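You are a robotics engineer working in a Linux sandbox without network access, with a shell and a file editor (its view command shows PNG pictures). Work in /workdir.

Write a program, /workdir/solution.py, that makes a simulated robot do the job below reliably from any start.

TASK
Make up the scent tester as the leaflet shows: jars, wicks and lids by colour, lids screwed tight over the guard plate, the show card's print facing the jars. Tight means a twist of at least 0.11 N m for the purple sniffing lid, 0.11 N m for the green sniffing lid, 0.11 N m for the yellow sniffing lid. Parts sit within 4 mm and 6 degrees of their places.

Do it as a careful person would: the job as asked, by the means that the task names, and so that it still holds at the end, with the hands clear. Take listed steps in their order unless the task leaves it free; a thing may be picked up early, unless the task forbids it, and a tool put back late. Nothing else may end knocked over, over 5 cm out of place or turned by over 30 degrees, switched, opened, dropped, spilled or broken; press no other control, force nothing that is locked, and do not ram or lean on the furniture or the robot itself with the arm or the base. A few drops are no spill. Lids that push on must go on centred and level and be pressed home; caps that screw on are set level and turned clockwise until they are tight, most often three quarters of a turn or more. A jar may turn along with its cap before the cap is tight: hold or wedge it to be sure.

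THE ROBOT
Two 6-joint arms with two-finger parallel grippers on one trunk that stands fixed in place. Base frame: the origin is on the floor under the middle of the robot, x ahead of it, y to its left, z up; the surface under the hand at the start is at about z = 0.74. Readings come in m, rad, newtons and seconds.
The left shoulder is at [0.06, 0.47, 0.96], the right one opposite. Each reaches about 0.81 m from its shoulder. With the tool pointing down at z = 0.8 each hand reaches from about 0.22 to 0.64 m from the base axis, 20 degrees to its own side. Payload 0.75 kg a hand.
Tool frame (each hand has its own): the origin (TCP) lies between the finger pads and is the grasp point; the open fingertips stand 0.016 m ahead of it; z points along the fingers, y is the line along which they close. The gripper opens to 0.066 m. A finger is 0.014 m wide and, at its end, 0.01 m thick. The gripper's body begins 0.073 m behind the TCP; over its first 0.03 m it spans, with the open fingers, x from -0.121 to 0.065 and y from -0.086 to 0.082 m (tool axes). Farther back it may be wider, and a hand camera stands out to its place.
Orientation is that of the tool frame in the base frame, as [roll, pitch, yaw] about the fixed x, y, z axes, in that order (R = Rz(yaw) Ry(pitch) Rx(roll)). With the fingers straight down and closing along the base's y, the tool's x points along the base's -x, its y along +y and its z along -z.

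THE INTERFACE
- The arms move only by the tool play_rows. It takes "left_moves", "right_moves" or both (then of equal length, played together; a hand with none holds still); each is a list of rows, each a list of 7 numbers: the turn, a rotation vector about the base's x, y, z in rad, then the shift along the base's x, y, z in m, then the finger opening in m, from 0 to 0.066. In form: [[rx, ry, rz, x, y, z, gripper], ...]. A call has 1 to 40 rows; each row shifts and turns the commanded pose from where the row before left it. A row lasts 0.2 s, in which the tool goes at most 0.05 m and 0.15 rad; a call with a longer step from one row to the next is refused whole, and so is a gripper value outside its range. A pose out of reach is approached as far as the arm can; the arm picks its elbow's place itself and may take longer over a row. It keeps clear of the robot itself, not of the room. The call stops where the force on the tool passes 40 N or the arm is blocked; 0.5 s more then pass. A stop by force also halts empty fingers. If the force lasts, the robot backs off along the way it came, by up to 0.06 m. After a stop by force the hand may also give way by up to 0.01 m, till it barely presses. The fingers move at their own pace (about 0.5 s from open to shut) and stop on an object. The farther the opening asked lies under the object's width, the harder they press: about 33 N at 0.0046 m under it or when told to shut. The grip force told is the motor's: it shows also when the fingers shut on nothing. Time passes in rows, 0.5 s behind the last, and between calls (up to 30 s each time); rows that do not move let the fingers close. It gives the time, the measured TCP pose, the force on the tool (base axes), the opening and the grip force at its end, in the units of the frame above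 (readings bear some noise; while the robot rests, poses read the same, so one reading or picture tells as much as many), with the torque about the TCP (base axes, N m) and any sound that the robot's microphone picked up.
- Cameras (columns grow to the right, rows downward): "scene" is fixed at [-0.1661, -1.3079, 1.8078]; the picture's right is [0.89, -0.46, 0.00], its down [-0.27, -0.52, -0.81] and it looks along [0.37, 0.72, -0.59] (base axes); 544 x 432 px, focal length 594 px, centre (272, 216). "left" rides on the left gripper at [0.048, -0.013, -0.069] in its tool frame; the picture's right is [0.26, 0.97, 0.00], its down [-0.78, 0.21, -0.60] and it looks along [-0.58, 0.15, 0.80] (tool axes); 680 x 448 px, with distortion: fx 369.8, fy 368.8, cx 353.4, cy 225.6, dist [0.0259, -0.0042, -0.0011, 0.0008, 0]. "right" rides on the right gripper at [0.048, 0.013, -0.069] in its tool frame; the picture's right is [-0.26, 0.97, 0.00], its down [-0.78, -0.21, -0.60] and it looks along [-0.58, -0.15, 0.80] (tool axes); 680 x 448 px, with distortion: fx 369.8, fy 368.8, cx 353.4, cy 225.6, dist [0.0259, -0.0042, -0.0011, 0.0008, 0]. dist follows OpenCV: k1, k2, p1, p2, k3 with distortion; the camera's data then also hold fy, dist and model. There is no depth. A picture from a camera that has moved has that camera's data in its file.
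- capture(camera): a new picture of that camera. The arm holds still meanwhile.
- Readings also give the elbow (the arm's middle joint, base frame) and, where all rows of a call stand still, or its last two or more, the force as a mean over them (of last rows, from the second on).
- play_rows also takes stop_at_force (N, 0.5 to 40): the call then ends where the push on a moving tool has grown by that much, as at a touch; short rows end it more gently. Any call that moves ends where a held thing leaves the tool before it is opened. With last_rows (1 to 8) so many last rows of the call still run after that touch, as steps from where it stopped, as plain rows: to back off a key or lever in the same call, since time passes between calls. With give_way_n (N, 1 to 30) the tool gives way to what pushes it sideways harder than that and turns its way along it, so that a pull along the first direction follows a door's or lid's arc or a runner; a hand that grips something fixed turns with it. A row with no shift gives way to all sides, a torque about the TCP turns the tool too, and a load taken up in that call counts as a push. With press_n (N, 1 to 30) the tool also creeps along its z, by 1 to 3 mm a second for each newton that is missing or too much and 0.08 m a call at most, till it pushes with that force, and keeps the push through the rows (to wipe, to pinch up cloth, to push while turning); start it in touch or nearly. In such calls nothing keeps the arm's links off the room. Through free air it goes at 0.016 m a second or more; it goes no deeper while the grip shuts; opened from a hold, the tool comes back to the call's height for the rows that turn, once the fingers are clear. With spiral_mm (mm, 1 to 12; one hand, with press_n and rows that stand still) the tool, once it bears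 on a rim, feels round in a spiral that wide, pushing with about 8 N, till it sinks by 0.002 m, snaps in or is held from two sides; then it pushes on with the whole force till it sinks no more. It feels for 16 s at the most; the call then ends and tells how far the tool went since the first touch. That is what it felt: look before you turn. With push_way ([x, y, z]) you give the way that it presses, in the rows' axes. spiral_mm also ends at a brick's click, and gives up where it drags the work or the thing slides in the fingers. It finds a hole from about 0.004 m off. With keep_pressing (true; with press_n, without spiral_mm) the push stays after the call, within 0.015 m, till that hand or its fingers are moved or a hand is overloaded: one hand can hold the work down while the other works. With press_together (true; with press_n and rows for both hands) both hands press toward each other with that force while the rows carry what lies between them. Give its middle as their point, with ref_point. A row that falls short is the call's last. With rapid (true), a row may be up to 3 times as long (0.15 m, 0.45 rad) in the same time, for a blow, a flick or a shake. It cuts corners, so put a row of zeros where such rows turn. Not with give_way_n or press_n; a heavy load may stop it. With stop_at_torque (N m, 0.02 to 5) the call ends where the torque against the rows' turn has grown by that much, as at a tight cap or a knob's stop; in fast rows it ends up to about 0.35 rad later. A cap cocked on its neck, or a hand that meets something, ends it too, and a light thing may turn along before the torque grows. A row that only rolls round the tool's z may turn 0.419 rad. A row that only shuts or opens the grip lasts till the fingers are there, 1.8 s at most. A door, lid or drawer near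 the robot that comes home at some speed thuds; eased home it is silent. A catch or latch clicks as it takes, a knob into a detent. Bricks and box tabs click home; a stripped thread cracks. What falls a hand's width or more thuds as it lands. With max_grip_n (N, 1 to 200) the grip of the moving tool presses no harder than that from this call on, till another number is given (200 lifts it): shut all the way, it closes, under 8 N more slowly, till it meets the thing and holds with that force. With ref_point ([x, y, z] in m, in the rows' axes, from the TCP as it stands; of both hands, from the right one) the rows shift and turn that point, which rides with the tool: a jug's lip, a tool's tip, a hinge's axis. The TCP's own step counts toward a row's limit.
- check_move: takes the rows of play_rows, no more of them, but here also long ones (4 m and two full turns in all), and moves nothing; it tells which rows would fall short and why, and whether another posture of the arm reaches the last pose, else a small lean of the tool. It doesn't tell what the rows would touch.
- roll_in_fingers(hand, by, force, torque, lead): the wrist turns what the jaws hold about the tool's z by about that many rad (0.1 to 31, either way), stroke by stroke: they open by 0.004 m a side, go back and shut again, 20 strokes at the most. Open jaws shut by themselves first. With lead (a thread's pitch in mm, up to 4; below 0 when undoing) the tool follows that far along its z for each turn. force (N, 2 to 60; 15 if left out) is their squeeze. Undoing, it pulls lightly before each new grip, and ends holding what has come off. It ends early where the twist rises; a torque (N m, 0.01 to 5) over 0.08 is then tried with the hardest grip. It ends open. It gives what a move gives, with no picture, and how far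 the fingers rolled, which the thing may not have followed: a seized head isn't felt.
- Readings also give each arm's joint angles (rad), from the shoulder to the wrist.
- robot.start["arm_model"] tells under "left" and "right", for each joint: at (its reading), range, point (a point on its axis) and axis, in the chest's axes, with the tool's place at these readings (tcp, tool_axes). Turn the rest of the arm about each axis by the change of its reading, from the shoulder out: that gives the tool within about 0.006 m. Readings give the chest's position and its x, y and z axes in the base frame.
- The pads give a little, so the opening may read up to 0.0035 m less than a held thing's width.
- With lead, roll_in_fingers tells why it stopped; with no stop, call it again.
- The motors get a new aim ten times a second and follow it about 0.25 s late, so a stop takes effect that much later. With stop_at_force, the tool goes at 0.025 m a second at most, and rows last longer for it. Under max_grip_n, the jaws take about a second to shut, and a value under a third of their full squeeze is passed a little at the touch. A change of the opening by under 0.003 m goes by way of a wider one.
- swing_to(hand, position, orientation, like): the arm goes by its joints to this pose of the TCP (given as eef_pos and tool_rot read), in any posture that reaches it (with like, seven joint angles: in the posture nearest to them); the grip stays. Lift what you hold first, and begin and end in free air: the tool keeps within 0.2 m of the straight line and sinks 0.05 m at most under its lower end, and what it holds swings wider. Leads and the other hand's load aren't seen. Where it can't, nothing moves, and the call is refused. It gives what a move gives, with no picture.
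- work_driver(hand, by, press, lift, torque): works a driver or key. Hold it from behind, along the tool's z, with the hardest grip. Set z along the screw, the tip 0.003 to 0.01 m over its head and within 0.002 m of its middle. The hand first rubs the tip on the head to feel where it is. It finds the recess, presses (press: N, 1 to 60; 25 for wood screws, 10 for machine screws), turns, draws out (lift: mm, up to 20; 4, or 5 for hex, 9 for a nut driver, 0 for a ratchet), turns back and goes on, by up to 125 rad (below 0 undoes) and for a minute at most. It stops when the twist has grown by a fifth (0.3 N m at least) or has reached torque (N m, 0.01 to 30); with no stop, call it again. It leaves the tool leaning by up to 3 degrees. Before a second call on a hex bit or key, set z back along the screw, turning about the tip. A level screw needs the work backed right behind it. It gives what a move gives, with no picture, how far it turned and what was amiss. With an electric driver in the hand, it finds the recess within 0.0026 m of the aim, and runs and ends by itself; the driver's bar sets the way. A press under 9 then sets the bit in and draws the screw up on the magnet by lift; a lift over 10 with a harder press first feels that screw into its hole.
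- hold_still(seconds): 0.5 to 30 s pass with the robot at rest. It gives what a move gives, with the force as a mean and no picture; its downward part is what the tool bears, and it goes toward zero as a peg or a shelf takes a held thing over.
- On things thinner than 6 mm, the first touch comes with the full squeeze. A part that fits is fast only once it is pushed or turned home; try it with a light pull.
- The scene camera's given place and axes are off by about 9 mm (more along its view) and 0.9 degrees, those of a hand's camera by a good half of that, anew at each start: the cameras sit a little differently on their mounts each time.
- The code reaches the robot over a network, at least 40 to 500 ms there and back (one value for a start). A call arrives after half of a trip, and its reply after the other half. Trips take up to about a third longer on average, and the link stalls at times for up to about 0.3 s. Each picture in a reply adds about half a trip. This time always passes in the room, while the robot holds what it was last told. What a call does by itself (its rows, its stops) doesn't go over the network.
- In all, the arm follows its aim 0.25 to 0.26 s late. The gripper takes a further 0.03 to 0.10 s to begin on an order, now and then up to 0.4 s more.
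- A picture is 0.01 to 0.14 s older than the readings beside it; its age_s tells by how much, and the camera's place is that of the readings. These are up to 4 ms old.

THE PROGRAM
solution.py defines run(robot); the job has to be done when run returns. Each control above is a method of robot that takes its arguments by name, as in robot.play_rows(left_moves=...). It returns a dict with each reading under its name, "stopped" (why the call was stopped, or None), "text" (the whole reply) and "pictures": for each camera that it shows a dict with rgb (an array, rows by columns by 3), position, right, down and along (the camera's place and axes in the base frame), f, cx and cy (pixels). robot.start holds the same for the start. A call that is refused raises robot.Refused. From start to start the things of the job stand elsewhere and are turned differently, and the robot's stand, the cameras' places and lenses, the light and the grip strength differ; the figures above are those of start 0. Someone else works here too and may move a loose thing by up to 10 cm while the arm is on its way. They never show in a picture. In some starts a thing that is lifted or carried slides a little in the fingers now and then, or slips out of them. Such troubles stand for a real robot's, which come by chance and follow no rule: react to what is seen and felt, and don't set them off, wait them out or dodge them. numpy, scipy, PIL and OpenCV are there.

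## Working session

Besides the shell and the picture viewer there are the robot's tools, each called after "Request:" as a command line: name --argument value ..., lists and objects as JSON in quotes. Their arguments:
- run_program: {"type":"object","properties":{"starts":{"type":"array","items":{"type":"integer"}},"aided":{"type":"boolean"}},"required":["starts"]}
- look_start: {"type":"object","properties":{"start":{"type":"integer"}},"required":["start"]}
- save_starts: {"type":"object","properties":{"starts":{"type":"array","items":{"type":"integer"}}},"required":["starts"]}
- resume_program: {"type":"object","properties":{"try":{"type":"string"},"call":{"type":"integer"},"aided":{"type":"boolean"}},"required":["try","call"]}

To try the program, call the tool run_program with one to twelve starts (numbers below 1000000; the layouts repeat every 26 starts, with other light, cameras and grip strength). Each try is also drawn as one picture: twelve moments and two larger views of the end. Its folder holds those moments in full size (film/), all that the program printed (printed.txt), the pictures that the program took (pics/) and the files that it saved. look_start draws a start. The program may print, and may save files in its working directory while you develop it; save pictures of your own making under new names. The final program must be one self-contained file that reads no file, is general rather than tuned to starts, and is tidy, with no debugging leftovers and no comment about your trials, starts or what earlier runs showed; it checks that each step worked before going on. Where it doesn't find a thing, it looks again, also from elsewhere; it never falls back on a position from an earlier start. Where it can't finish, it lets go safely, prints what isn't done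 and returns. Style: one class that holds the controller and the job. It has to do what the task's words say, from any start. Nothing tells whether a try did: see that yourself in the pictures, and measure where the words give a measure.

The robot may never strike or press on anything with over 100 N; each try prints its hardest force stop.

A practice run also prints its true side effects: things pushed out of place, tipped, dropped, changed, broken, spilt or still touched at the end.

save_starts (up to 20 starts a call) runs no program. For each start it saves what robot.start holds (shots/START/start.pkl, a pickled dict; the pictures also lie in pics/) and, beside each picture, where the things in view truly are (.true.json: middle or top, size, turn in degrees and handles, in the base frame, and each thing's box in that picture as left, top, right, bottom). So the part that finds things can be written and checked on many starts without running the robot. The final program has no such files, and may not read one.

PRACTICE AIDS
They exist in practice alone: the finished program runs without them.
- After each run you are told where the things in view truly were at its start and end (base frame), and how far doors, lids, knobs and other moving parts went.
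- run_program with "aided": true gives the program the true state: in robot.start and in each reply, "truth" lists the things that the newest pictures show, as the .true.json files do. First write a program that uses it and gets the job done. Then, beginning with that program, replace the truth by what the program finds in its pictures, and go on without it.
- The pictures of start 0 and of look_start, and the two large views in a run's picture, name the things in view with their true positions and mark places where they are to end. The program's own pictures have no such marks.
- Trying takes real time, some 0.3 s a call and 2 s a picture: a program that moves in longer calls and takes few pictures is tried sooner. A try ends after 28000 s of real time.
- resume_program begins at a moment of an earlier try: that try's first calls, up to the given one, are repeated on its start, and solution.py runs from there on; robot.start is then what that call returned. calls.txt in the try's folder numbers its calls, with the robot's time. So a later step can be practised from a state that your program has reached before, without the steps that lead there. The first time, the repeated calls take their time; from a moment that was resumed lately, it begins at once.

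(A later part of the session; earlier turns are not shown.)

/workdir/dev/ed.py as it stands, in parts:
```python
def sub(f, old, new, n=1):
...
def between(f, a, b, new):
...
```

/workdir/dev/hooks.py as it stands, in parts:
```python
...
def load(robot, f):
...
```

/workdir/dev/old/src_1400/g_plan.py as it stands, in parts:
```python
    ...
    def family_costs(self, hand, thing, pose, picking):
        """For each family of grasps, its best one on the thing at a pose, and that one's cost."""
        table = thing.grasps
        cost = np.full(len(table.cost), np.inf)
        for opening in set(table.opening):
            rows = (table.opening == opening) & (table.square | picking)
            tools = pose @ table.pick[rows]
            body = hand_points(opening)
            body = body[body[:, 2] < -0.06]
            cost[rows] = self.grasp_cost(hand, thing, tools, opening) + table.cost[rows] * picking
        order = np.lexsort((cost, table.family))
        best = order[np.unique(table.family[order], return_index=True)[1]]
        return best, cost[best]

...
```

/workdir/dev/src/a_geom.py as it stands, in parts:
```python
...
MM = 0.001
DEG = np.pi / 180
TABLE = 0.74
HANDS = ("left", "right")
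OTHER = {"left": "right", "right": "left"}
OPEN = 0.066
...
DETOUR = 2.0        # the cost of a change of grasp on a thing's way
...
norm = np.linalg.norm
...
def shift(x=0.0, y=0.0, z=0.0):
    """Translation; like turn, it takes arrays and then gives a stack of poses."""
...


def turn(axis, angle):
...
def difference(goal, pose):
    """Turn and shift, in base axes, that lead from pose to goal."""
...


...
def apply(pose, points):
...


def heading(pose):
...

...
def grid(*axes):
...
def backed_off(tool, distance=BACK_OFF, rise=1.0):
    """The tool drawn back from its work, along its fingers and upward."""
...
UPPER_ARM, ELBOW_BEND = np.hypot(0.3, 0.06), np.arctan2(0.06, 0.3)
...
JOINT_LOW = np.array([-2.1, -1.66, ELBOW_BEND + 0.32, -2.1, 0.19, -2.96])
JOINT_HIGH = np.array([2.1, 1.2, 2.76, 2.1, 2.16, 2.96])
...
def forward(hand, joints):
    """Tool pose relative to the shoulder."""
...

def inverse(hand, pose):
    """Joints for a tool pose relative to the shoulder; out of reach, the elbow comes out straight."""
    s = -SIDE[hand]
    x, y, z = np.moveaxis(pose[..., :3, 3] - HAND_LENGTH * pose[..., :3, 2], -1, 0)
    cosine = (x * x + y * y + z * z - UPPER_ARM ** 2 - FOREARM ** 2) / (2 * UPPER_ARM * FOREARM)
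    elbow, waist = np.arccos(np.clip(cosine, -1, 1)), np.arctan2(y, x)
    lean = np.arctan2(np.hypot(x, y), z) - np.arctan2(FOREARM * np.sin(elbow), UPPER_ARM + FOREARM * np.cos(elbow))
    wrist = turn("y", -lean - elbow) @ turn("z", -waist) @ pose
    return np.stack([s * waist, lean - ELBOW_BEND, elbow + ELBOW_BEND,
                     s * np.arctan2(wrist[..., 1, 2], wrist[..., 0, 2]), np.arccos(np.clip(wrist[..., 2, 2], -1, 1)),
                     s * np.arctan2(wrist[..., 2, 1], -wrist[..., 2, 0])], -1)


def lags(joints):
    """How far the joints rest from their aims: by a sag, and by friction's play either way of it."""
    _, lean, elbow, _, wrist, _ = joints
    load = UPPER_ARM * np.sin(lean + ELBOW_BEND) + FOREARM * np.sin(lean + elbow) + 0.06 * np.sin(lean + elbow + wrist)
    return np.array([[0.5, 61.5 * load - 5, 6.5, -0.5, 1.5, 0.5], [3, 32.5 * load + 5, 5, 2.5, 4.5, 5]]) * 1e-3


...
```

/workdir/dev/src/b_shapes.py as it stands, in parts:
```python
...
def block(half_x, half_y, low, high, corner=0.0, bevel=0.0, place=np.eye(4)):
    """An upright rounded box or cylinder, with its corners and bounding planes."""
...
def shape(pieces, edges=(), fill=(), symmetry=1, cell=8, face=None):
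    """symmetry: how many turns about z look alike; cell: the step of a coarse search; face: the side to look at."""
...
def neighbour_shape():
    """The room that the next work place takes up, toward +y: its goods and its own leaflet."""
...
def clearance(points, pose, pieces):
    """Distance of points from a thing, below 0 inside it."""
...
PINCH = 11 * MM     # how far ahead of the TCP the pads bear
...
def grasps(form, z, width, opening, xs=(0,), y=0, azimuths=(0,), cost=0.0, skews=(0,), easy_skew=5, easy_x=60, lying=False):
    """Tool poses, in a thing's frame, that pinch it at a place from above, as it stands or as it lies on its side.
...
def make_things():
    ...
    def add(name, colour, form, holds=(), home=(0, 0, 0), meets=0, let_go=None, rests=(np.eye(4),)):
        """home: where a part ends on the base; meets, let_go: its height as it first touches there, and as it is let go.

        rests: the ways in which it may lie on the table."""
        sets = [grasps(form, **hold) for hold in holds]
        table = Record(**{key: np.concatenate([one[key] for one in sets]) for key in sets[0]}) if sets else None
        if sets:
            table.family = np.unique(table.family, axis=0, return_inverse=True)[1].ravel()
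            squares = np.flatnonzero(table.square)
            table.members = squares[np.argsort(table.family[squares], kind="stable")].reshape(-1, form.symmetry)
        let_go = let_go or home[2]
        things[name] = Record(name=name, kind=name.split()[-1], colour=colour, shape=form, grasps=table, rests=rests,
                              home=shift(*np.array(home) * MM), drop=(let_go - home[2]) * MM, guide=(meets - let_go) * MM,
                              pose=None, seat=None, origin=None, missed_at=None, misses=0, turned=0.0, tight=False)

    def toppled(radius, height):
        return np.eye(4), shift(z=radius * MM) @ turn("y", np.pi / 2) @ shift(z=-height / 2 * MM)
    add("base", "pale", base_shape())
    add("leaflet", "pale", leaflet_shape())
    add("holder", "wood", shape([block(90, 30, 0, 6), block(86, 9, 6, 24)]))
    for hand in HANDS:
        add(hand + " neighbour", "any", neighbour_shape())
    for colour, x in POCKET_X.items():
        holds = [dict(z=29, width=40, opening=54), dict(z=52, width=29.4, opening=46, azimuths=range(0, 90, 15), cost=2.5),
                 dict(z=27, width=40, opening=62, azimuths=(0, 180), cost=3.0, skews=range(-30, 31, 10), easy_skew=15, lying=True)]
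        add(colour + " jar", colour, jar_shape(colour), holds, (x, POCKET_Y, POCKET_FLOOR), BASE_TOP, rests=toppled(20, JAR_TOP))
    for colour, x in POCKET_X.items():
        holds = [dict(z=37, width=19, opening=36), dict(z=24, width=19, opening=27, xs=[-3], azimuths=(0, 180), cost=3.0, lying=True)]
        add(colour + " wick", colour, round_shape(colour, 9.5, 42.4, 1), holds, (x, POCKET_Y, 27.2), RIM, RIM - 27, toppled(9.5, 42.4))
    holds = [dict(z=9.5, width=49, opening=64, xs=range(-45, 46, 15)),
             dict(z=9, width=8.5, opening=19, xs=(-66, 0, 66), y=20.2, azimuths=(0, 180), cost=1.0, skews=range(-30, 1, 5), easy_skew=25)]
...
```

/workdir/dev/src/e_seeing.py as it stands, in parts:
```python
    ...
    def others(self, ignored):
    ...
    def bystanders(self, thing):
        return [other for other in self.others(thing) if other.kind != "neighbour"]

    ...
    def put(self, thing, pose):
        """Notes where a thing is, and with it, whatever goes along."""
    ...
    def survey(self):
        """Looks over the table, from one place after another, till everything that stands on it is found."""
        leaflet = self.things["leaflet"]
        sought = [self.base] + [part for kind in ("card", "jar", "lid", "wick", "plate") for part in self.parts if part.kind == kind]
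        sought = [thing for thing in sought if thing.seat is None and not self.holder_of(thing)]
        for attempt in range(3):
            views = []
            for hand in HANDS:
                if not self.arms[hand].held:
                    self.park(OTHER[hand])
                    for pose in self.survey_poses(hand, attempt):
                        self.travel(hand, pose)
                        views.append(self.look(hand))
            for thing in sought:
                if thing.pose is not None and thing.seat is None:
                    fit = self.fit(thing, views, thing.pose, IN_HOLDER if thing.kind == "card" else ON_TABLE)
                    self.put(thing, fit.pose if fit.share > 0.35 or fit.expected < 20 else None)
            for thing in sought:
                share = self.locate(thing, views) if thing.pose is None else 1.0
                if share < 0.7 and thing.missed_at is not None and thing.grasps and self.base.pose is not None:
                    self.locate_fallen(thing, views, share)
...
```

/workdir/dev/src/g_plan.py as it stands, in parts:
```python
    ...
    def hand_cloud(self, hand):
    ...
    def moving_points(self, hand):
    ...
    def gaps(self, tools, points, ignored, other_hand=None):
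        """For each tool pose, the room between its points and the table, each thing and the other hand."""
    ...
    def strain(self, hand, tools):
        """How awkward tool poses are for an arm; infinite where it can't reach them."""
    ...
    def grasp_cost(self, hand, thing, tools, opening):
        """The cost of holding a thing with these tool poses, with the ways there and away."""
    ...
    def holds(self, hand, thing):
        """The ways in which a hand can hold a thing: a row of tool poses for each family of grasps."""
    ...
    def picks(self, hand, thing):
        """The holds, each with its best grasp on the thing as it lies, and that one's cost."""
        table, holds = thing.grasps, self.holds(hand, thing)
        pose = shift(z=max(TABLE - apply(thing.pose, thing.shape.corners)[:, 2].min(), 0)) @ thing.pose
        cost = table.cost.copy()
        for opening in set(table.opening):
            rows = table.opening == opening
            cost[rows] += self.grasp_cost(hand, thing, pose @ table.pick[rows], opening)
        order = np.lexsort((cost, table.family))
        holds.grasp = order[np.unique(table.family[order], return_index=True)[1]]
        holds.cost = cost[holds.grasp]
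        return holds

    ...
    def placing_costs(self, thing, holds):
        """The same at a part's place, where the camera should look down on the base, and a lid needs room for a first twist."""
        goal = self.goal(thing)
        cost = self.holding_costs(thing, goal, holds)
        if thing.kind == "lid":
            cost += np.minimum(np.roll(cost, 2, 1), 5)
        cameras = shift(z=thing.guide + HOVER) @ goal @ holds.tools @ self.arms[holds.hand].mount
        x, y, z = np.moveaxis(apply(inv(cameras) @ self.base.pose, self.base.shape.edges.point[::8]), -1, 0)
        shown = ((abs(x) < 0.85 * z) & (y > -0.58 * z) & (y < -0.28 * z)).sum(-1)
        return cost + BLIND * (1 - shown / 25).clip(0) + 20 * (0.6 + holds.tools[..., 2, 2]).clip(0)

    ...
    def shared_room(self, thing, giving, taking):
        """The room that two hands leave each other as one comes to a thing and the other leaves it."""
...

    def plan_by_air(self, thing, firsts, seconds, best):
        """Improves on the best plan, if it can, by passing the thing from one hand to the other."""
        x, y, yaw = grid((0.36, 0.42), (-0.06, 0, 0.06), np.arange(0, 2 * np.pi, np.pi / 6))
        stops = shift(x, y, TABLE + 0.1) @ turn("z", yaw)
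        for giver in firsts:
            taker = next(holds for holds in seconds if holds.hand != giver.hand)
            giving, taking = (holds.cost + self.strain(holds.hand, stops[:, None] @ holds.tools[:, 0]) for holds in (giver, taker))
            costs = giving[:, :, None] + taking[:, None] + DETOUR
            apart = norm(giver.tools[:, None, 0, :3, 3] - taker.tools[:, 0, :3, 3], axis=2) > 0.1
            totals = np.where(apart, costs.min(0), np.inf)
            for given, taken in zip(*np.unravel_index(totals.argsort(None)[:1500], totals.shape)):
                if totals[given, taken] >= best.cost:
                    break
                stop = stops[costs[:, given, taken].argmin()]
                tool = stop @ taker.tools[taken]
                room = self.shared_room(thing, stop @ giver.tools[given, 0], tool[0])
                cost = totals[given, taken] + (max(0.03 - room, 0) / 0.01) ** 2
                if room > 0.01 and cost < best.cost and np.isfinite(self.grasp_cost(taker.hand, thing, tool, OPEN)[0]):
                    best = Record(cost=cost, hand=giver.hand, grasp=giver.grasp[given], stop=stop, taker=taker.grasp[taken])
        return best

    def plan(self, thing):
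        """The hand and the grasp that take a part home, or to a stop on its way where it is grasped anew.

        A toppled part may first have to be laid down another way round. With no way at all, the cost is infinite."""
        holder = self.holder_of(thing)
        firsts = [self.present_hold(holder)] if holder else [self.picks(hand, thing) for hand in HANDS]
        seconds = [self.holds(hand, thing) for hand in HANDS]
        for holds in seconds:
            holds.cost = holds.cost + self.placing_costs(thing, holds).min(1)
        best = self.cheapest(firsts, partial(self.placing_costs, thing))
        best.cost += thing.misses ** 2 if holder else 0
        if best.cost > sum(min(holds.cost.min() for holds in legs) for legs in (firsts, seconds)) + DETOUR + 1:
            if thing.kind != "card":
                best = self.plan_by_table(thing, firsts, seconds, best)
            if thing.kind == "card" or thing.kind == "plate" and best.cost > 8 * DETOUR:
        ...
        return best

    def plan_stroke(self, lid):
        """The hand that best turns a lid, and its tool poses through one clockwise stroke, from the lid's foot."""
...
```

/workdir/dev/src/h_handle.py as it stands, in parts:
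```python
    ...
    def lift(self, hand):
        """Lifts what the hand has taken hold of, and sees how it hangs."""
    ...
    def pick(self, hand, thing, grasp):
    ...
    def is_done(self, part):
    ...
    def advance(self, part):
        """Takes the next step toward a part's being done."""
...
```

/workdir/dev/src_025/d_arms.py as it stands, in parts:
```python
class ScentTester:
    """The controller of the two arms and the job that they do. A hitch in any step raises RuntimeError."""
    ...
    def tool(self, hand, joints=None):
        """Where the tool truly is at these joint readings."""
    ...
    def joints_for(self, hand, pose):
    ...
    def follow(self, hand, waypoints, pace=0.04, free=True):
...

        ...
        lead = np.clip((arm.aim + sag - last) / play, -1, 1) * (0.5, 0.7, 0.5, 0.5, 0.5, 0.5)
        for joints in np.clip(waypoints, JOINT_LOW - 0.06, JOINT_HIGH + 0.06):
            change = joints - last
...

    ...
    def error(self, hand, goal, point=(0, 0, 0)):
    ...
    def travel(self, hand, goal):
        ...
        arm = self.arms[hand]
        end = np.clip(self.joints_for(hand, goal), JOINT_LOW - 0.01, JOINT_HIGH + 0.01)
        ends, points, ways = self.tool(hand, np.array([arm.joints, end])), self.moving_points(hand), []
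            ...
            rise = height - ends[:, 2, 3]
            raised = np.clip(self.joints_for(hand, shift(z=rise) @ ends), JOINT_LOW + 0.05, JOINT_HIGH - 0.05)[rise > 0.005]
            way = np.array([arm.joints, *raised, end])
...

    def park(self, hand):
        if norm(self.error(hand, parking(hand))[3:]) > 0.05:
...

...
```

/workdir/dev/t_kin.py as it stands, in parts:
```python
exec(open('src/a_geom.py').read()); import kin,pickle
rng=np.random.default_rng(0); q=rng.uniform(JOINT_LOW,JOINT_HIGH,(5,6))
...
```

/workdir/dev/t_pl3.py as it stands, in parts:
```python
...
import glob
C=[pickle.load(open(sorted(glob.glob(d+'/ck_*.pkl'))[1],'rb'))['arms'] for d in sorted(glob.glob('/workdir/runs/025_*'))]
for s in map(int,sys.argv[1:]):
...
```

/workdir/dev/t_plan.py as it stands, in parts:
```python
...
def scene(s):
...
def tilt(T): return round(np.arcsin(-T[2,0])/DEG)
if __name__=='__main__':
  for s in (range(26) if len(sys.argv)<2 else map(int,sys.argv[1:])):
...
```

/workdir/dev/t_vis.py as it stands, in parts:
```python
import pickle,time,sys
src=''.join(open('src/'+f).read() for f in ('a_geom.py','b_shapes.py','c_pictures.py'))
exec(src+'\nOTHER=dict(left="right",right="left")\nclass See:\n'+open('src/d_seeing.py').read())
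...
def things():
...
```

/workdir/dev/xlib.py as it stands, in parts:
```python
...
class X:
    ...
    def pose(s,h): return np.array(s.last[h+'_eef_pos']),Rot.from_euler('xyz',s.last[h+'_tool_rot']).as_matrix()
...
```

```bash
cd /workdir/dev; python3 - <<'E'
from ed import *
sub('a_geom.py','''def inverse(hand, pose):
    """Joints for a tool pose relative to the shoulder; out of reach, the elbow comes out straight."""''','''def inverse(hand, pose, bend=0.0):
    """Joints for a tool pose relative to the shoulder; out of reach, the elbow comes out with no more than this bend."""''')
sub('a_geom.py','np.arccos(np.clip(cosine, -1, 1)), np.arctan2(y, x)','np.arccos(np.clip(cosine, -1, np.cos(bend))), np.arctan2(y, x)')
sub('a_geom.py','''def lags(joints):''','''def limited(hand, joints, margin):
    """Joints that keep a margin from their limits. A tool too far out is drawn toward the shoulder, turned as it was."""
    low, high = JOINT_LOW + margin, JOINT_HIGH - margin
    drawn_in = inverse(hand, forward(hand, joints), low[2] - ELBOW_BEND)
    return np.clip(np.where(joints[..., 2:3] < low[2], drawn_in, joints), low, high)


def lags(joints):''')
sub('d_arms.py','for joints in np.clip(waypoints, JOINT_LOW - 0.06, JOINT_HIGH + 0.06):','for joints in limited(hand, np.array(waypoints), -0.06):')
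sub('d_arms.py','end = np.clip(self.joints_for(hand, goal), JOINT_LOW - 0.01, JOINT_HIGH + 0.01)','end = limited(hand, self.joints_for(hand, goal), -0.01)')
sub('d_arms.py','raised = np.clip(self.joints_for(hand, shift(z=rise) @ ends), JOINT_LOW + 0.05, JOINT_HIGH - 0.05)[rise > 0.005]','raised = limited(hand, self.joints_for(hand, shift(z=rise) @ ends), 0.03)[rise > 0.005]')
sub('b_shapes.py','''    for hand in HANDS:
        add(hand + " neighbour", "any", neighbour_shape())
''','''    add("trunk", None, shape([block(160, 750, 0, 130)]))
    things["trunk"].pose = shift(z=TABLE)
    for hand in HANDS:
        add(hand + " neighbour", None, neighbour_shape())
''')
sub('e_seeing.py','if other.kind != "neighbour"]','if other.colour]')
sub('b_shapes.py','missed_at=None, misses=0,','missed_at=None, tried=[], misses=0,')
sub('g_plan.py','''        cost = table.cost.copy()
        for opening in set(table.opening):
            rows = table.opening == opening
            cost[rows] += self.grasp_cost(hand, thing, pose @ table.pick[rows], opening)
''','''        tools = pose @ table.pick
        failures = sum(norm(difference(tools, tried) * (1, 1, 1, 15, 15, 15), axis=1) < 0.35 for tried in thing.tried)
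        cost = table.cost + 1.5 * failures ** 2
        for opening in set(table.opening):
            rows = table.opening == opening
            cost[rows] += self.grasp_cost(hand, thing, tools[rows], opening)
''')
sub('h_handle.py','''        self.park(OTHER[hand])
        self.grasp(hand, thing, grasp)
        self.lift(hand)
''','''        """Takes a thing up; if that fails, the grasp stays on record, so that another one is preferred."""
        thing.tried.append(thing.pose @ thing.grasps.pick[grasp])
        self.park(OTHER[hand])
        self.grasp(hand, thing, grasp)
        self.lift(hand)
        thing.tried.clear()
''')
E
cat > dry.py <<'E'
"""kinematic dry run: no vision, perfect joints; reports predicted gaps on the ways and reach shortfalls"""
from t_plan import *
import glob
CAL=[pickle.load(open(sorted(glob.glob(d+'/ck_*.pkl'))[1],'rb'))['arms'] for d in sorted(glob.glob('/workdir/runs/030_*'))]
class Dry(ScentTester):
    def play(s,hand,aims,rest=2,**o):
        a=s.arms[hand]
        if len(aims): a.aim=aims[-1]
        a.opening=a.width if a.width>0 else s.next_width
    def follow(s,hand,W,pace=0.04,free=True):
        a=s.arms[hand]; W=np.array(W); L=limited(hand,W,-0.06); way=np.vstack([a.joints,L])
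        short=norm(s.tool(hand,W)[:,:3,3]-s.tool(hand,L)[:,:3,3],axis=1).max()
        S=np.vstack([np.linspace(p,q,int(abs(q-p).max()/0.02)+2) for p,q in zip(way,way[1:])])
        if s.travelling:
            g=s.gaps(s.tool(hand,S),s.moving_points(hand),a.held,s.hand_cloud(OTHER[hand])); ends=g[[0,-1]].min(0); m=g.min(0)
            bad=(m<np.minimum(ends-.002,.010)); names=['table']+[t.name for t in s.others(a.held)]+['hand']
            if bad.any(): s.notes.append('%s/%s%s gap %s'%(s.now,hand[0],'+' if a.held else '',[(names[k],round(m[k]/MM),round(ends[k]/MM)) for k in np.flatnonzero(bad)]))
        a.joints=a.aim=L[-1]
        if a.held: a.held.pose=s.tool(hand)@a.grip
    def travel(s,hand,goal):
        s.travelling=True; ScentTester.travel(s,hand,goal); s.travelling=False; s.short(hand,goal,'travel',.012)
    def slide(s,hand,goal,**k): ScentTester.slide(s,hand,goal,**k); s.short(hand,goal,'slide',.004)
    def short(s,hand,goal,n,lim):
        e=norm(s.error(hand,goal)[3:])
        if e>lim: s.notes.append('%s/%s %s short %d'%(s.now,hand[0],n,e/MM))
    def look(s,hand): return None
    def sight(s,*a): pass
    def watch(s,*a): pass
    def second_view(s,*a): pass
    def measure_held(s,*a,**k): pass
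    def check_seat(s,hand,part,*a): s.put(s.base,s.base.pose)
    def wrist_torque(s,hand): return 1.0*(s.lid.turned>12.5)
    def grasp(s,hand,thing,g):
        s.next_width=thing.grasps.width[g]-MM; ScentTester.grasp(s,hand,thing,g); s.arms[hand].held.pose=s.tool(hand)@s.arms[hand].grip
        G=thing.grasps; s.txt+='%s%d%s'%(hand[0].upper(),tilt(G.held[g]),'x%d'%((G.held[g]@shift(z=PINCH))[0,3]/MM) if thing.kind=='card' else '')
    def screw(s,lid):
        h,S=s.plan_stroke(lid); s.park(OTHER[h]); s.travel(h,backed_off(shift(*lid.pose[:3,3])@S[0],.03)); s.arms[h].joints=s.joints_for(h,backed_off(shift(*lid.pose[:3,3])@S[len(S)//2])); lid.tight=True; lid.seat=lid.home@shift(z=-.005)
        lid.seat=lid.home
def perturb(j,rng,amount):
    for t in [j.base]+j.parts:
        for k in range(30):
            P=shift(*rng.normal(0,.012*amount,2))@t.pose@turn('z',rng.normal(0,(.15 if t.kind in('plate','card') else .5)*amount))
            pts=apply(P,t.shape.edges.point)
            if min(clearance(pts,o.pose,o.shape.pieces).min() for o in j.others(t) if o.kind!='holder' or t.kind!='card')>(.03 if t.kind=='card' else .015) and pts[:,0].min()>j.table_top[:,0].min()-.02: j.put(t,P); break
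def dry(n,only=None):
    rng=np.random.default_rng(n); j=scene(n%26); j.__class__=Dry; c=CAL[n%len(CAL)]
    for h in HANDS:
        for k in ('mount','offsets','root'): setattr(j.arms[h],k,c[h][k])
    if n>=52: perturb(j,rng,1.0)
    j.notes=[]; j.travelling=False; j.txt=''; t0=time.time()
    for p in j.parts:
        j.now=p.name[0]+p.kind[0]
        if only and p.kind not in only: p.seat=p.home; p.pose=j.base.pose@p.home; p.tight=True; continue
        j.txt+=' '+j.now+':'
        for k in range(9):
            if j.is_done(p): break
            try: j.advance(p)
            except RuntimeError as e: j.notes.append(j.now+' !! '+str(e)); break
        else: j.notes.append(j.now+' endless')
        if not j.is_done(p): break
    for h in HANDS: j.now='end'; j.park(h)
    print(n,j.txt,'%.0fs'%(time.time()-t0)); 
    for x in j.notes: print('     ',x)
    sys.stdout.flush(); return j
if __name__=='__main__':
    only=sys.argv[1].split(',') if sys.argv[1]!='all' else None
    for n in map(int,sys.argv[2:]): dry(n,only)
E
(python3 dry.py card $(seq 0 25) > /tmp/p1.txt 2>&1 &  python3 dry.py card $(seq 26 51) > /tmp/p2.txt 2>&1; wait); cat /tmp/p1.txt /tmp/p2.txt
```

```text
0  cc:R7x0 1s
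1  cc:R38x0 1s
2  cc:R45x11 1s
3  cc:R0x0 1s
4  cc:R52x66L23x-55 7s
      cc/r+ gap [('table', -6, 21), ('base', -14, -1), ('purple jar', -8, 39), ('green jar', -19, 39), ('yellow jar', 4, 17), ('purple wick', 9, 39), ('green wick', -7, 39), ('plate', -7, 8), ('green lid', 1, 39), ('yellow lid', -1, 25)]
      cc/l gap [('hand', 8, 21)]
      cc/r gap [('hand', -15, 17)]
5  cc:R7x0 0s
      cc/r slide short 4
6  cc:R15x0 0s
7  cc:R7x0 1s
8  cc:R-30x10 0s
9  cc:R15x0 1s
10  cc:R-7x0 1s
11  cc:R30x0 1s
12  cc:R30x11 1s
13  cc:R30x11 1s
14  cc:R0x0 1s
15  cc:R30x0 1s
16  cc:R0x0 1s
17  cc:R-30x44L38x-44 3s
      cc/r+ gap [('plate', -5, -2), ('purple lid', 8, 16), ('green lid', 9, 17)]
      cc/l+ gap [('purple lid', 7, 15)]
18  cc:R0x0 1s
19  cc:R0x0 1s
      end/l gap [('hand', 8, 39)]
20  cc:R15x0 1s
21  cc:R30x11 1s
22  cc:R0x0 1s
23  cc:R15x0 1s
24  cc:R15x0 1s
25  cc:R-30x44L38x-44 5s
      cc/r+ gap [('purple lid', 1, 14), ('green lid', -8, 14)]
      cc/l+ gap [('yellow jar', -4, 10), ('yellow lid', 3, 11)]
26  cc:R7x0 1s
27  cc:R38x0 1s
28  cc:R45x22 1s
29  cc:R0x0 1s
30  cc:R52x66L23x-66 8s
      cc/r+ gap [('table', -8, 21), ('base', -14, -1), ('purple jar', -7, 39), ('green jar', -19, 39), ('yellow jar', 4, 17), ('purple wick', 10, 39), ('green wick', -7, 39), ('plate', -7, 8), ('green lid', 0, 39), ('yellow lid', -1, 24)]
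      cc/r gap [('hand', -13, 39)]
      cc/l travel short 20
      cc/r gap [('hand', -12, 39)]
31  cc:R7x0 0s
32  cc:R15x0 1s
33  cc:R7x0 1s
34  cc:R-30x10 0s
35  cc:R15x11 1s
36  cc:R-7x0 1s
37  cc:R-30x0 0s
38  cc:R30x11 1s
39  cc:R30x0 1s
40  cc:R0x0 1s
41  cc:R30x0 1s
42  cc:R0x0 1s
43  cc:R-30x44L38x-44 3s
      cc/r+ gap [('plate', -5, -2), ('purple lid', 8, 16), ('green lid', 9, 17)]
      cc/l+ gap [('purple lid', 7, 15)]
44  cc:R0x0 1s
45  cc:R0x0 1s
46  cc:R15x0 1s
47  cc:R30x11 1s
48  cc:R0x0 1s
49  cc:R15x0 1s
50  cc:R15x0 1s
51  cc:R-30x44L38x-44 4s
      cc/r+ gap [('plate', -6, -2), ('purple lid', 1, 14), ('green lid', -7, -3)]
      cc/l+ gap [('purple jar', -12, -3), ('green jar', -13, -7), ('purple wick', -6, 7), ('green wick', -9, -2), ('plate', -7, -3)]
```

```bash
cd /workdir/dev; cat > t_ho.py <<'E'
from dry import *
for n in map(int,sys.argv[1:]):
    j=scene(n%26); c=CAL[n%len(CAL)]
    for h in HANDS:
        for k in ('mount','offsets','root'): setattr(j.arms[h],k,c[h][k])
    for p in j.parts[:-1]: p.pose=j.base.pose@p.home
    t=j.things['card']; G=t.grasps
    d=lambda g:'(x%d az%d t%d)'%((G.held[g]@shift(z=PINCH))[0,3]/MM,180*(G.held[g][1,1]<0),tilt(G.held[g]))
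    print('layout',n,'base yaw',heading(j.base.pose)/DEG)
    for h in HANDS:
        F=j.picks(h,t); k=np.argsort(F.cost); print(' pick',h,np.isfinite(F.cost).sum(),[d(F.grasp[i])+'%.1f'%F.cost[i] for i in k[:40:4] if np.isfinite(F.cost[i])])
        S=j.holds(h,t); C=S.cost+j.placing_costs(t,S).min(1); k=np.argsort(C); print(' place',h,np.isfinite(C).sum(),[d(S.grasp[i])+'%.1f'%C[i] for i in k[:40:4] if np.isfinite(C[i])])
E
python3 t_ho.py 4 17 25 5 8
```

```text
layout 4 base yaw 85.0
 pick left 0 []
 place left 123 ['(x0 az180 t15)0.6', '(x-11 az180 t15)0.8', '(x11 az180 t23)1.0', '(x22 az180 t7)1.0', '(x11 az0 t-22)1.2', '(x22 az0 t-7)1.4', '(x0 az0 t-30)1.4', '(x-11 az0 t-30)1.6', '(x-22 az0 t-22)1.8', '(x33 az180 t0)1.9']
 pick right 95 ['(x11 az180 t38)4.5', '(x11 az180 t30)5.1', '(x0 az0 t-30)5.2', '(x33 az180 t38)5.3', '(x-11 az180 t45)5.5', '(x-11 az180 t30)5.6', '(x44 az180 t30)6.0', '(x11 az180 t52)6.2', '(x22 az180 t52)6.5', '(x44 az0 t-22)7.0']
 place right 177 ['(x0 az0 t0)0.3', '(x0 az0 t15)0.5', '(x-11 az0 t-7)0.6', '(x0 az180 t0)0.7', '(x-11 az180 t-7)0.8', '(x-22 az0 t7)0.9', '(x-11 az180 t-15)0.9', '(x-22 az0 t-7)1.0', '(x22 az0 t15)1.1', '(x-22 az180 t0)1.3']
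layout 17 base yaw 3.0
 pick left 0 []
 place left 115 ['(x0 az0 t15)0.7', '(x0 az0 t23)0.9', '(x-11 az180 t-7)1.1', '(x-22 az0 t7)1.2', '(x0 az0 t30)1.3', '(x-11 az0 t30)1.5', '(x22 az0 t23)1.6', '(x22 az180 t-22)1.8', '(x-22 az0 t30)1.9', '(x-11 az0 t38)2.0']
 pick right 189 ['(x0 az180 t15)1.2', '(x11 az180 t15)1.3', '(x11 az180 t7)1.4', '(x0 az180 t30)1.6', '(x22 az180 t15)1.6', '(x22 az0 t-15)1.7', '(x22 az0 t-22)1.8', '(x0 az180 t38)2.1', '(x-22 az0 t-22)2.2', '(x11 az180 t38)2.2']
 place right 97 ['(x-11 az0 t15)0.9', '(x-11 az180 t-15)1.1', '(x-11 az180 t-22)1.3', '(x-11 az0 t30)1.5', '(x-22 az0 t23)1.5', '(x22 az0 t23)1.7', '(x22 az0 t30)2.0', '(x-22 az180 t-30)2.1', '(x-33 az0 t23)2.3', '(x22 az0 t38)2.5']
layout 25 base yaw -43.0
 pick left 0 []
 place left 59 ['(x-11 az0 t23)1.2', '(x11 az0 t30)1.5', '(x11 az0 t38)1.9', '(x22 az0 t30)2.5', '(x11 az180 t-30)2.8', '(x-22 az180 t-22)3.1', '(x22 az0 t38)3.4', '(x-44 az0 t30)3.6', '(x-44 az0 t38)4.3', '(x-55 az0 t23)4.6']
 pick right 285 ['(x0 az0 t0)0.7', '(x0 az0 t-7)0.8', '(x-11 az180 t0)0.8', '(x-11 az180 t-7)0.9', '(x0 az0 t15)0.9', '(x11 az0 t15)1.0', '(x0 az0 t-15)1.1', '(x0 az180 t-22)1.2', '(x-22 az180 t0)1.3', '(x11 az180 t-22)1.3']
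 place right 0 []
layout 5 base yaw 178.0
 pick left 0 []
 place left 0 []
 pick right 70 ['(x0 az180 t7)7.1', '(x11 az180 t7)7.1', '(x-11 az0 t-15)7.3', '(x22 az0 t-7)7.5', '(x-11 az180 t23)7.6', '(x-22 az0 t-15)7.9', '(x22 az0 t-22)8.1', '(x33 az180 t0)8.3', '(x33 az0 t-15)8.4', '(x-33 az0 t-22)8.9']
 place right 189 ['(x0 az180 t0)0.3', '(x11 az180 t7)0.5', '(x11 az180 t-7)0.5', '(x0 az0 t0)0.6', '(x11 az0 t0)0.8', '(x-11 az0 t0)0.8', '(x22 az180 t7)0.9', '(x-22 az180 t7)1.0', '(x-11 az0 t7)1.0', '(x-11 az0 t-22)1.2']
layout 8 base yaw -72.0
 pick left 0 []
 place left 51 ['(x-11 az0 t30)1.6', '(x-11 az0 t38)2.0', '(x-22 az0 t38)2.4', '(x-33 az0 t30)2.7', '(x-33 az180 t-30)3.0', '(x-44 az0 t30)3.7', '(x-44 az0 t38)4.2', '(x-44 az0 t45)5.0', '(x-55 az180 t-30)5.4', '(x-44 az0 t52)5.9']
 pick right 231 ['(x0 az180 t7)2.4', '(x11 az0 t-7)2.5', '(x-11 az180 t7)2.6', '(x-11 az0 t-15)2.6', '(x11 az0 t-22)2.8', '(x11 az180 t23)2.9', '(x22 az0 t-15)3.0', '(x-22 az180 t15)3.1', '(x22 az0 t-22)3.3', '(x11 az180 t30)3.4']
 place right 43 ['(x11 az180 t30)2.1', '(x22 az180 t30)2.4', '(x33 az0 t-30)3.1', '(x44 az180 t23)4.0', '(x44 az0 t-30)4.1', '(x55 az0 t-22)5.2', '(x0 az180 t45)5.5', '(x66 az180 t23)6.8', '(x66 az0 t-30)7.1', '(x33 az180 t52)7.8']
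```

```bash
cd /workdir/dev; python3 - <<'E'
from ed import *
between('g_plan.py','    def plan_by_air','    def plan(self','''    def plan_by_air(self, thing, firsts, seconds, best):
        """Improves on the best plan, if it can, by passing the thing from one hand to the other."""
        x, y, z, yaw = grid((0.36, 0.42), (-0.06, 0, 0.06), (0.12, 0.17), np.arange(0, 2 * np.pi, np.pi / 6))
        stops = shift(x, y, TABLE + z) @ turn("z", yaw)
        low = 40 * (0.18 - z)
        for giver in firsts:
            taker = next(holds for holds in seconds if holds.hand != giver.hand)
            giving, taking = (holds.cost + self.strain(holds.hand, stops[:, None] @ holds.tools[:, 0]) for holds in (giver, taker))
            costs = giving[:, :, None] + taking[:, None] + low[:, None, None] + DETOUR
            wrists = [apply(holds.tools[:, 0], [(0, 0, -0.07)])[:, 0] for holds in (giver, taker)]
            totals = np.where(norm(wrists[0][:, None] - wrists[1], axis=2) > 0.125, costs.min(0), np.inf)
            for given, taken in zip(*np.unravel_index(totals.argsort(None)[:1500], totals.shape)):
                if totals[given, taken] >= best.cost:
                    break
                stop = stops[costs[:, given, taken].argmin()]
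                tool = stop @ taker.tools[taken]
                room = self.shared_room(thing, stop @ giver.tools[given, 0], tool[0])
                cost = totals[given, taken] + (max(0.03 - room, 0) / 0.01) ** 2
                if room > 0.01 and cost < best.cost and np.isfinite(self.grasp_cost(taker.hand, thing, tool, OPEN)[0]):
                    best = Record(cost=cost, hand=giver.hand, grasp=giver.grasp[given], stop=stop, taker=taker.grasp[taken])
        return best

''')
sub('g_plan.py','''            cost += np.minimum(np.roll(cost, 2, 1), 5)
''','''            cost += np.minimum(np.roll(cost, 2, 1), 5)
        if thing.kind == "card":
            cost += ((holds.tools @ shift(z=PINCH))[..., 0, 3] / 0.022) ** 2
''')
sub('g_plan.py','''        """The same at a part's place, where the camera should look down on the base, and a lid needs room for a first twist."""''','''        """The same at a part's place, where the camera should look down on the base.

        A lid needs room for a first twist, and the card goes in best when it is held by its middle."""''')
between('d_arms.py','    def travel(','    def park(','''    def shortfall(self, hand, way, points):
        """By how much a way through joint waypoints comes closer to things than it should, and than its ends do."""
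        samples = np.vstack([np.linspace(a, b, int(abs(b - a).max() / 0.04) + 2) for a, b in zip(way, way[1:])])
        gaps = self.gaps(self.tool(hand, samples), points, self.arms[hand].held, self.hand_cloud(OTHER[hand]))
        return norm((np.minimum(gaps[[0, -1]].min(0) - MM, 0.025) - gaps.min(0)).clip(0))

    def travel(self, hand, goal):
        """Moves through free air to a tool pose: over whatever is in the way, and around it where that won't do."""
        arm, points, options = self.arms[hand], self.moving_points(hand), []
        ends = np.array([arm.joints, limited(hand, self.joints_for(hand, goal), -0.01)])
        for height in (0, 0.85, 0.88, 0.92, 0.96, 1.0, 1.05)[3 * self.unsurveyed:]:
            rise = height - self.tool(hand, ends)[:, 2, 3]
            raised = limited(hand, self.joints_for(hand, shift(z=rise) @ self.tool(hand, ends)), 0.03)
            way = np.array([ends[0], *np.where(rise[:, None] > 0.005, raised, ends), ends[1]])
            options.append((self.shortfall(hand, way, points), way))
            if options[-1][0] == 0:
                break
        shortfall, way = min(options, key=lambda option: option[0])
        for bend in np.random.default_rng(0).normal(size=(300, 2, 6)) * np.resize((0.05, 0.12, 0.25), (300, 1, 1)):
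            if shortfall < 0.005:
                break
            bent = np.array([way[0], *np.clip(way[1:3] + bend, JOINT_LOW, JOINT_HIGH), way[3]])
            trial = self.shortfall(hand, bent, points)
            if trial < shortfall - 0.5 * MM:
                shortfall, way = trial, bent
        waypoints = way[1:][np.r_[abs(np.diff(way[:3], axis=0)).max(1) > 0, True]]
        self.follow(hand, np.repeat(waypoints, 2, 0), pace=0.03 if arm.held else 0.04)

''')
sub('d_arms.py','''        waypoints = way[1:][np.r_[abs(np.diff(way[:3], axis=0)).max(1) > 0, True]]
        self.follow(hand, np.repeat(waypoints, 2, 0), pace=0.03 if arm.held else 0.04)
''','''        corners = [joints for joints, end in zip(way[1:3], ends) if (joints != end).any()]
        self.follow(hand, np.repeat([*corners, ends[1]], 2, 0), pace=0.03 if arm.held else 0.04)
''')
E
(python3 dry.py card 4 17 25 19 5 2 > /tmp/p1.txt 2>&1 &  python3 dry.py card 30 43 51 45 31 28 > /tmp/p2.txt 2>&1; wait); cat /tmp/p1.txt /tmp/p2.txt
```

```text
4  cc:R52x66L23x-55 3s
17  cc:R45x44L-30x-10 4s
25  cc:R-30x44L45x-11 3s
19  cc:R0x0 1s
5  cc:R7x0 0s
      cc/r slide short 4
2  cc:R45x11 0s
30  cc:R52x66L23x-55 4s
43  cc:R-30x33L45x-22 5s
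51  cc:R-30x33L45x-22 3s
45  cc:R0x0 1s
31  cc:R7x0 0s
28  cc:R45x11 0s
```

```bash
cd /workdir/dev; ls; wc -l src/*; cat build.py; cat hooks.py
```

```text
air.py
ba0.py
build.py
cal0.py
cal1.py
cal2.py
carve.py
carve2.py
chk.py
col0.py
col1.py
drop.py
dry.py
e1.py
e10.py
e2.py
e3.py
e4.py
e5.py
e6.py
e7.py
e8.py
e9.py
ed.py
fg0.py
fg1.py
fit0.py
fr0.py
fr1.py
fr2.py
fr3.py
hooks.py
kin.py
lay.py
lg.sh
mont.py
mp.py
old
rv.py
src
src_019
src_025
sumry.sh
sv.py
t11.py
t12.py
t12b.py
t12c.py
t43.py
t8.py
t_air.py
t_base.py
t_c.py
t_c3.py
t_card.py
t_card2.py
t_dim.py
t_ho.py
t_id.py
t_kin.py
t_m.py
t_n.py
t_pl2.py
t_pl3.py
t_plan.py
t_plate.py
t_self.py
t_top.py
t_vis.py
t_vis1.py
t_vis2.py
t_vis3.py
t_vis4.py
vis0.py
x1.py
xlib.py
  198 src/a_geom.py
  277 src/b_shapes.py
  103 src/c_pictures.py
  189 src/d_arms.py
  317 src/e_seeing.py
   96 src/f_calib.py
  220 src/g_plan.py
  366 src/h_handle.py
 1766 total
import glob,sys
def source(): return ''.join(open(f).read() for f in sorted(glob.glob('/workdir/dev/src/[a-z]_*.py')))
if __name__=='__main__':
    open('/workdir/solution.py','w').write(source()+''.join('\n'+open(f).read() for f in sys.argv[1:]))
import pickle, time, os, traceback
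np.set_printoptions(linewidth=220, formatter={'float': lambda v: '%6.2f' % v})
LOG = open('log.txt', 'w', buffering=1)
def log(*a): print(*a, file=LOG)
class Counting:
    def __init__(s, robot): s.r = robot; s.start = robot.start; s.Refused = robot.Refused; s.n = 0; s.pics = 0; s.clock = 0; s.truth = {}; s.tr(robot.start)
    def tr(s, d):
        t = d.get('truth', []); t = t['things'] if isinstance(t, dict) else t
        for x in t: s.truth[x['name']] = x
    def __getattr__(s, k):
        def f(**kw):
            s.n += 1; d = getattr(s.r, k)(**kw); s.clock = d.get('clock', s.clock); s.tr(d)
            if k == 'capture': s.pics += 1
            if d.get('stopped'): log('   STOP', s.n, d['stopped'])
            if 'sound' in d.get('text', '').lower() or 'heard' in d.get('text', '').lower(): log('   SOUND', s.n, [l for l in d['text'].split('\n') if 'sound' in l.lower() or 'heard' in l.lower()])
            return d
        return f
def st(v): return 'r[%5.1f %5.1f %5.1f] t[%6.1f %6.1f %6.1f]' % (*(v[:3] / DEG), *(v[3:] / MM))
def wrap(name, after):
    f = getattr(ScentTester, name, None)
    if f is None: return
    def g(self, *a, **k):
        pre = {n: t.pose for n, t in self.things.items()}
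        try: r = f(self, *a, **k)
        except RuntimeError as e:
            if not getattr(e, 'seen', 0): log('!!', self.robot.n, 'p%d' % self.robot.pics, name, e, getattr(self, 'first', '')); e.seen = 1
            raise
        m = after(self, r, pre, *a, **k)
        if m: log('%4d p%-3d %6.1f %s %s' % (self.robot.n, self.robot.pics, self.robot.clock, name, m))
        return r
    setattr(ScentTester, name, g)
def _fit(s, r, pre, t, views, *a, **k):
    s.last = r; s.nfit = getattr(s, 'nfit', 0) + 1
    if s.nfit == 1: s.first = ''
    if s.nfit <= 2: s.first += '[%s %.2f/%d]' % (t.name, r.share, r.expected)
def _look(s, r, pre, hand):
    s.view = r; s.nfit = 0
    os.makedirs('v', exist_ok=True)
    pickle.dump(dict(hand=hand, camera=r.camera, joints=r.joints, focal=r.focal, centre=r.centre, distortion=r.distortion, arms={h: {k: (v.name if k == 'held' and v else v) for k, v in vars(a).items()} for h, a in s.arms.items()}, poses=pre, seats={n: t.seat for n, t in s.things.items()}, n=s.robot.n), open('v/%03d.pkl' % s.robot.pics, 'wb'))
def lastfit(s): return 'share %.2f met %d n%d' % (s.last.share, s.last.met, s.nfit)
def fm(s, h): return 'F%s M%s' % (np.array(s.reply[h + '_force']), np.array(s.reply[h + '_moment']))
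PLAYS = []
def _play(s, r, pre, h, aims, **k):
    a = s.arms[h]
    if len(aims): PLAYS.append((s.robot.n, h, aims[-1], a.joints, a.held.kind if a.held else None, a.bias))
def _follow(s, r, pre, h, W, pace=0.04, free=True):
    PLAYS[-1] += (W[-1], free, len(W))
def _wt(s, r, pre, h):
    lid = [t for t in s.parts if t.kind == 'lid' and not t.tight][0]; p = apply(inv(s.base.pose @ lid.home), apply(s.tool(h), [(0, 0, PINCH)]))[0] / MM
    return '%.2f turned %.1f g %.0f p %s' % (r, lid.turned, s.reply[h + '_finger_force'], p.round(1))
def tilt(T): return np.arcsin(-T[2, 0]) / DEG
wrap('fit', _fit); wrap('look', _look); wrap('play', _play); wrap('follow', _follow); wrap('wrist_torque', _wt)
wrap('see_base', lambda s, r, pre, h, w: '%s %s %s' % (h, bool(r), lastfit(s) if hasattr(s, 'last') else ''))
wrap('solve_calibration', lambda s, r, pre, x: str(r) if len(r) in (8, 16) or r.max() > 8 else '')
wrap('locate', lambda s, r, pre, t, *a: '%s %s %s' % (t.name, r, '' if t.pose is None else '%s %.0f up %.1f' % (t.pose[:3, 3] / MM, heading(t.pose) / DEG, t.pose[2, 2])))
wrap('sight', lambda s, r, pre, t, *a: '%s %s %s%s' % (t.name, lastfit(s), st(difference(t.pose, pre[t.name])), '' if t.seat is None else ' seat ' + st(as_step(inv(t.home) @ t.seat @ turn('z', -heading(t.seat))))))
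wrap('measure_held', lambda s, r, pre, h, v: '%s %s %s' % (s.arms[h].held.name, lastfit(s), st(as_step(inv(s.tool(h) @ shift(z=PINCH)) @ s.arms[h].held.pose @ inv(pre[s.arms[h].held.name]) @ s.tool(h) @ shift(z=PINCH)))))
wrap('settle', lambda s, r, pre, h, g, p, *a, **k: st(s.error(h, g, p)))
wrap('slide', lambda s, r, pre, h, g, **k: '%s Fz %.0f' % (st(s.error(h, g)), s.reply[h + '_force'][2]))
wrap('travel', lambda s, r, pre, h, g: '%s %s q%s' % (h, st(s.error(h, g)), s.arms[h].joints))
wrap('fingers', lambda s, r, pre, h, w, *a: '%.1f -> %.1f %.1fN' % (w / MM, s.arms[h].opening / MM, s.reply[h + '_finger_force']))
wrap('lower', lambda s, r, pre, h, home: '%s %s %.1f' % (s.arms[h].held.name, r, s.height_over(h, home) / MM))
wrap('plan', lambda s, r, pre, t: '======== %s %s cost %.1f %s ' % (t.name, r.hand, r.cost, 'direct' if r.stop is None else 'table' if r.taker is None else 'air') + ('held' if r.grasp is None else 'tilt %.0f w %.0f sq %s' % (tilt(t.grasps.held[r.grasp]), t.grasps.width[r.grasp] / MM, t.grasps.square[r.grasp])))
def _where(s, h, home):
    a = s.arms[h]; e = -s.error(h, home, a.grip[:3, 3])[3:] / MM; e[2] -= a.held.guide / MM; return '(%.1f %.1f %.1f)' % tuple(e)
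_sink0, _jig0 = ScentTester.sink, ScentTester.jiggle
def _jig(s, h, home): s.trail.append(_where(s, h, home)); _jig0(s, h, home)
def _sink(s, h, home, height, limit):
    s.trail = []; r = _sink0(s, h, home, height, limit); t = s.arms[h].held
    log('%4d p%-3d %6.1f sink %s to %.0f %s n=%d %s' % (s.robot.n, s.robot.pics, s.robot.clock, t.name, (height - t.guide) / MM, r, len(s.trail), ' '.join(s.trail + [_where(s, h, home)]))); return r
ScentTester.sink, ScentTester.jiggle = _sink, _jig
wrap('anchor', lambda s, r, pre, h: '%s %s %s' % (h, r, ((s.arms[h].aim + lags(s.arms[h].joints)[0] - s.arms[h].joints) * 1e3)))
wrap('plan_stroke', lambda s, r, pre, t: '======== %s %s n %d tilt %.0f' % (t.name, r[0], len(r[1]), tilt(r[1][0])))
def _adv(s, r, pre, part):
    pickle.dump(PLAYS, open('plays.pkl', 'wb')); pickle.dump(dump(s), open('ck_%04d.pkl' % s.robot.n, 'wb'))
    return 'CK %s done %s cpu %.0f' % (part.name, s.is_done(part), time.process_time())
wrap('advance', _adv); wrap('locate_fallen', lambda s, r, pre, t, *v: '%s %s %s' % (t.name, t.seat is not None and st(as_step(t.seat)), lastfit(s))); wrap('recover', lambda s, r, pre: 'ok'); wrap('calibrate', lambda s, r, pre: _adv(s, r, pre, s.parts[0]))
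def dump(s): return dict(table_top=s.table_top, n=s.robot.n, pics=s.robot.pics, arms={h: {k: (v.name if k == 'held' and v else v) for k, v in vars(a).items()} for h, a in s.arms.items()}, poses={n: t.pose for n, t in s.things.items()}, seats={n: t.seat for n, t in s.things.items()}, extra={n: {k: v for k, v in vars(t).items() if k in ('turned', 'tight')} for n, t in s.things.items()})
def save(s, tag):
    pickle.dump(dump(s), open('ck_%s.pkl' % tag.replace(' ', '_'), 'wb')); log('CHECKPOINT', tag, s.robot.n)
def load(robot, f):
    c = pickle.load(open('/workdir/runs/' + f, 'rb'))
    start = robot.start; robot.start = pickle.load(open('/workdir/shots/0/start.pkl', 'rb')); s = ScentTester(robot); robot.start = start
    for n, t in s.things.items():
        t.pose, t.seat = c['poses'].get(n), c['seats'].get(n); vars(t).update({k: v for k, v in c.get('extra', {}).get(n, {}).items() if k in ('turned', 'tight')})
    for h, a in c['arms'].items(): vars(s.arms[h]).update(a)
    for a in s.arms.values():
        a.held = s.things[a.held] if a.held else None
        if hasattr(a, 'sag'): a.aim = a.aim + a.sag
    s.unsurveyed = False; s.calibrated = True; s.table_top = c.get('table_top', s.table_top)
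    robot.n = c['n']; s.play('left', [], rest=1); return s
def finish(s):
    s.run()
def guarded(robot, f):
    try: f()
    except Exception: log(traceback.format_exc()); print(traceback.format_exc()[-400:])
    pickle.dump(PLAYS, open('plays.pkl', 'wb')); print(robot.n, 'calls', robot.pics, 'pics', 'cpu %.0f' % time.process_time())
def run(robot):
    robot = Counting(robot); guarded(robot, ScentTester(robot).run)
```

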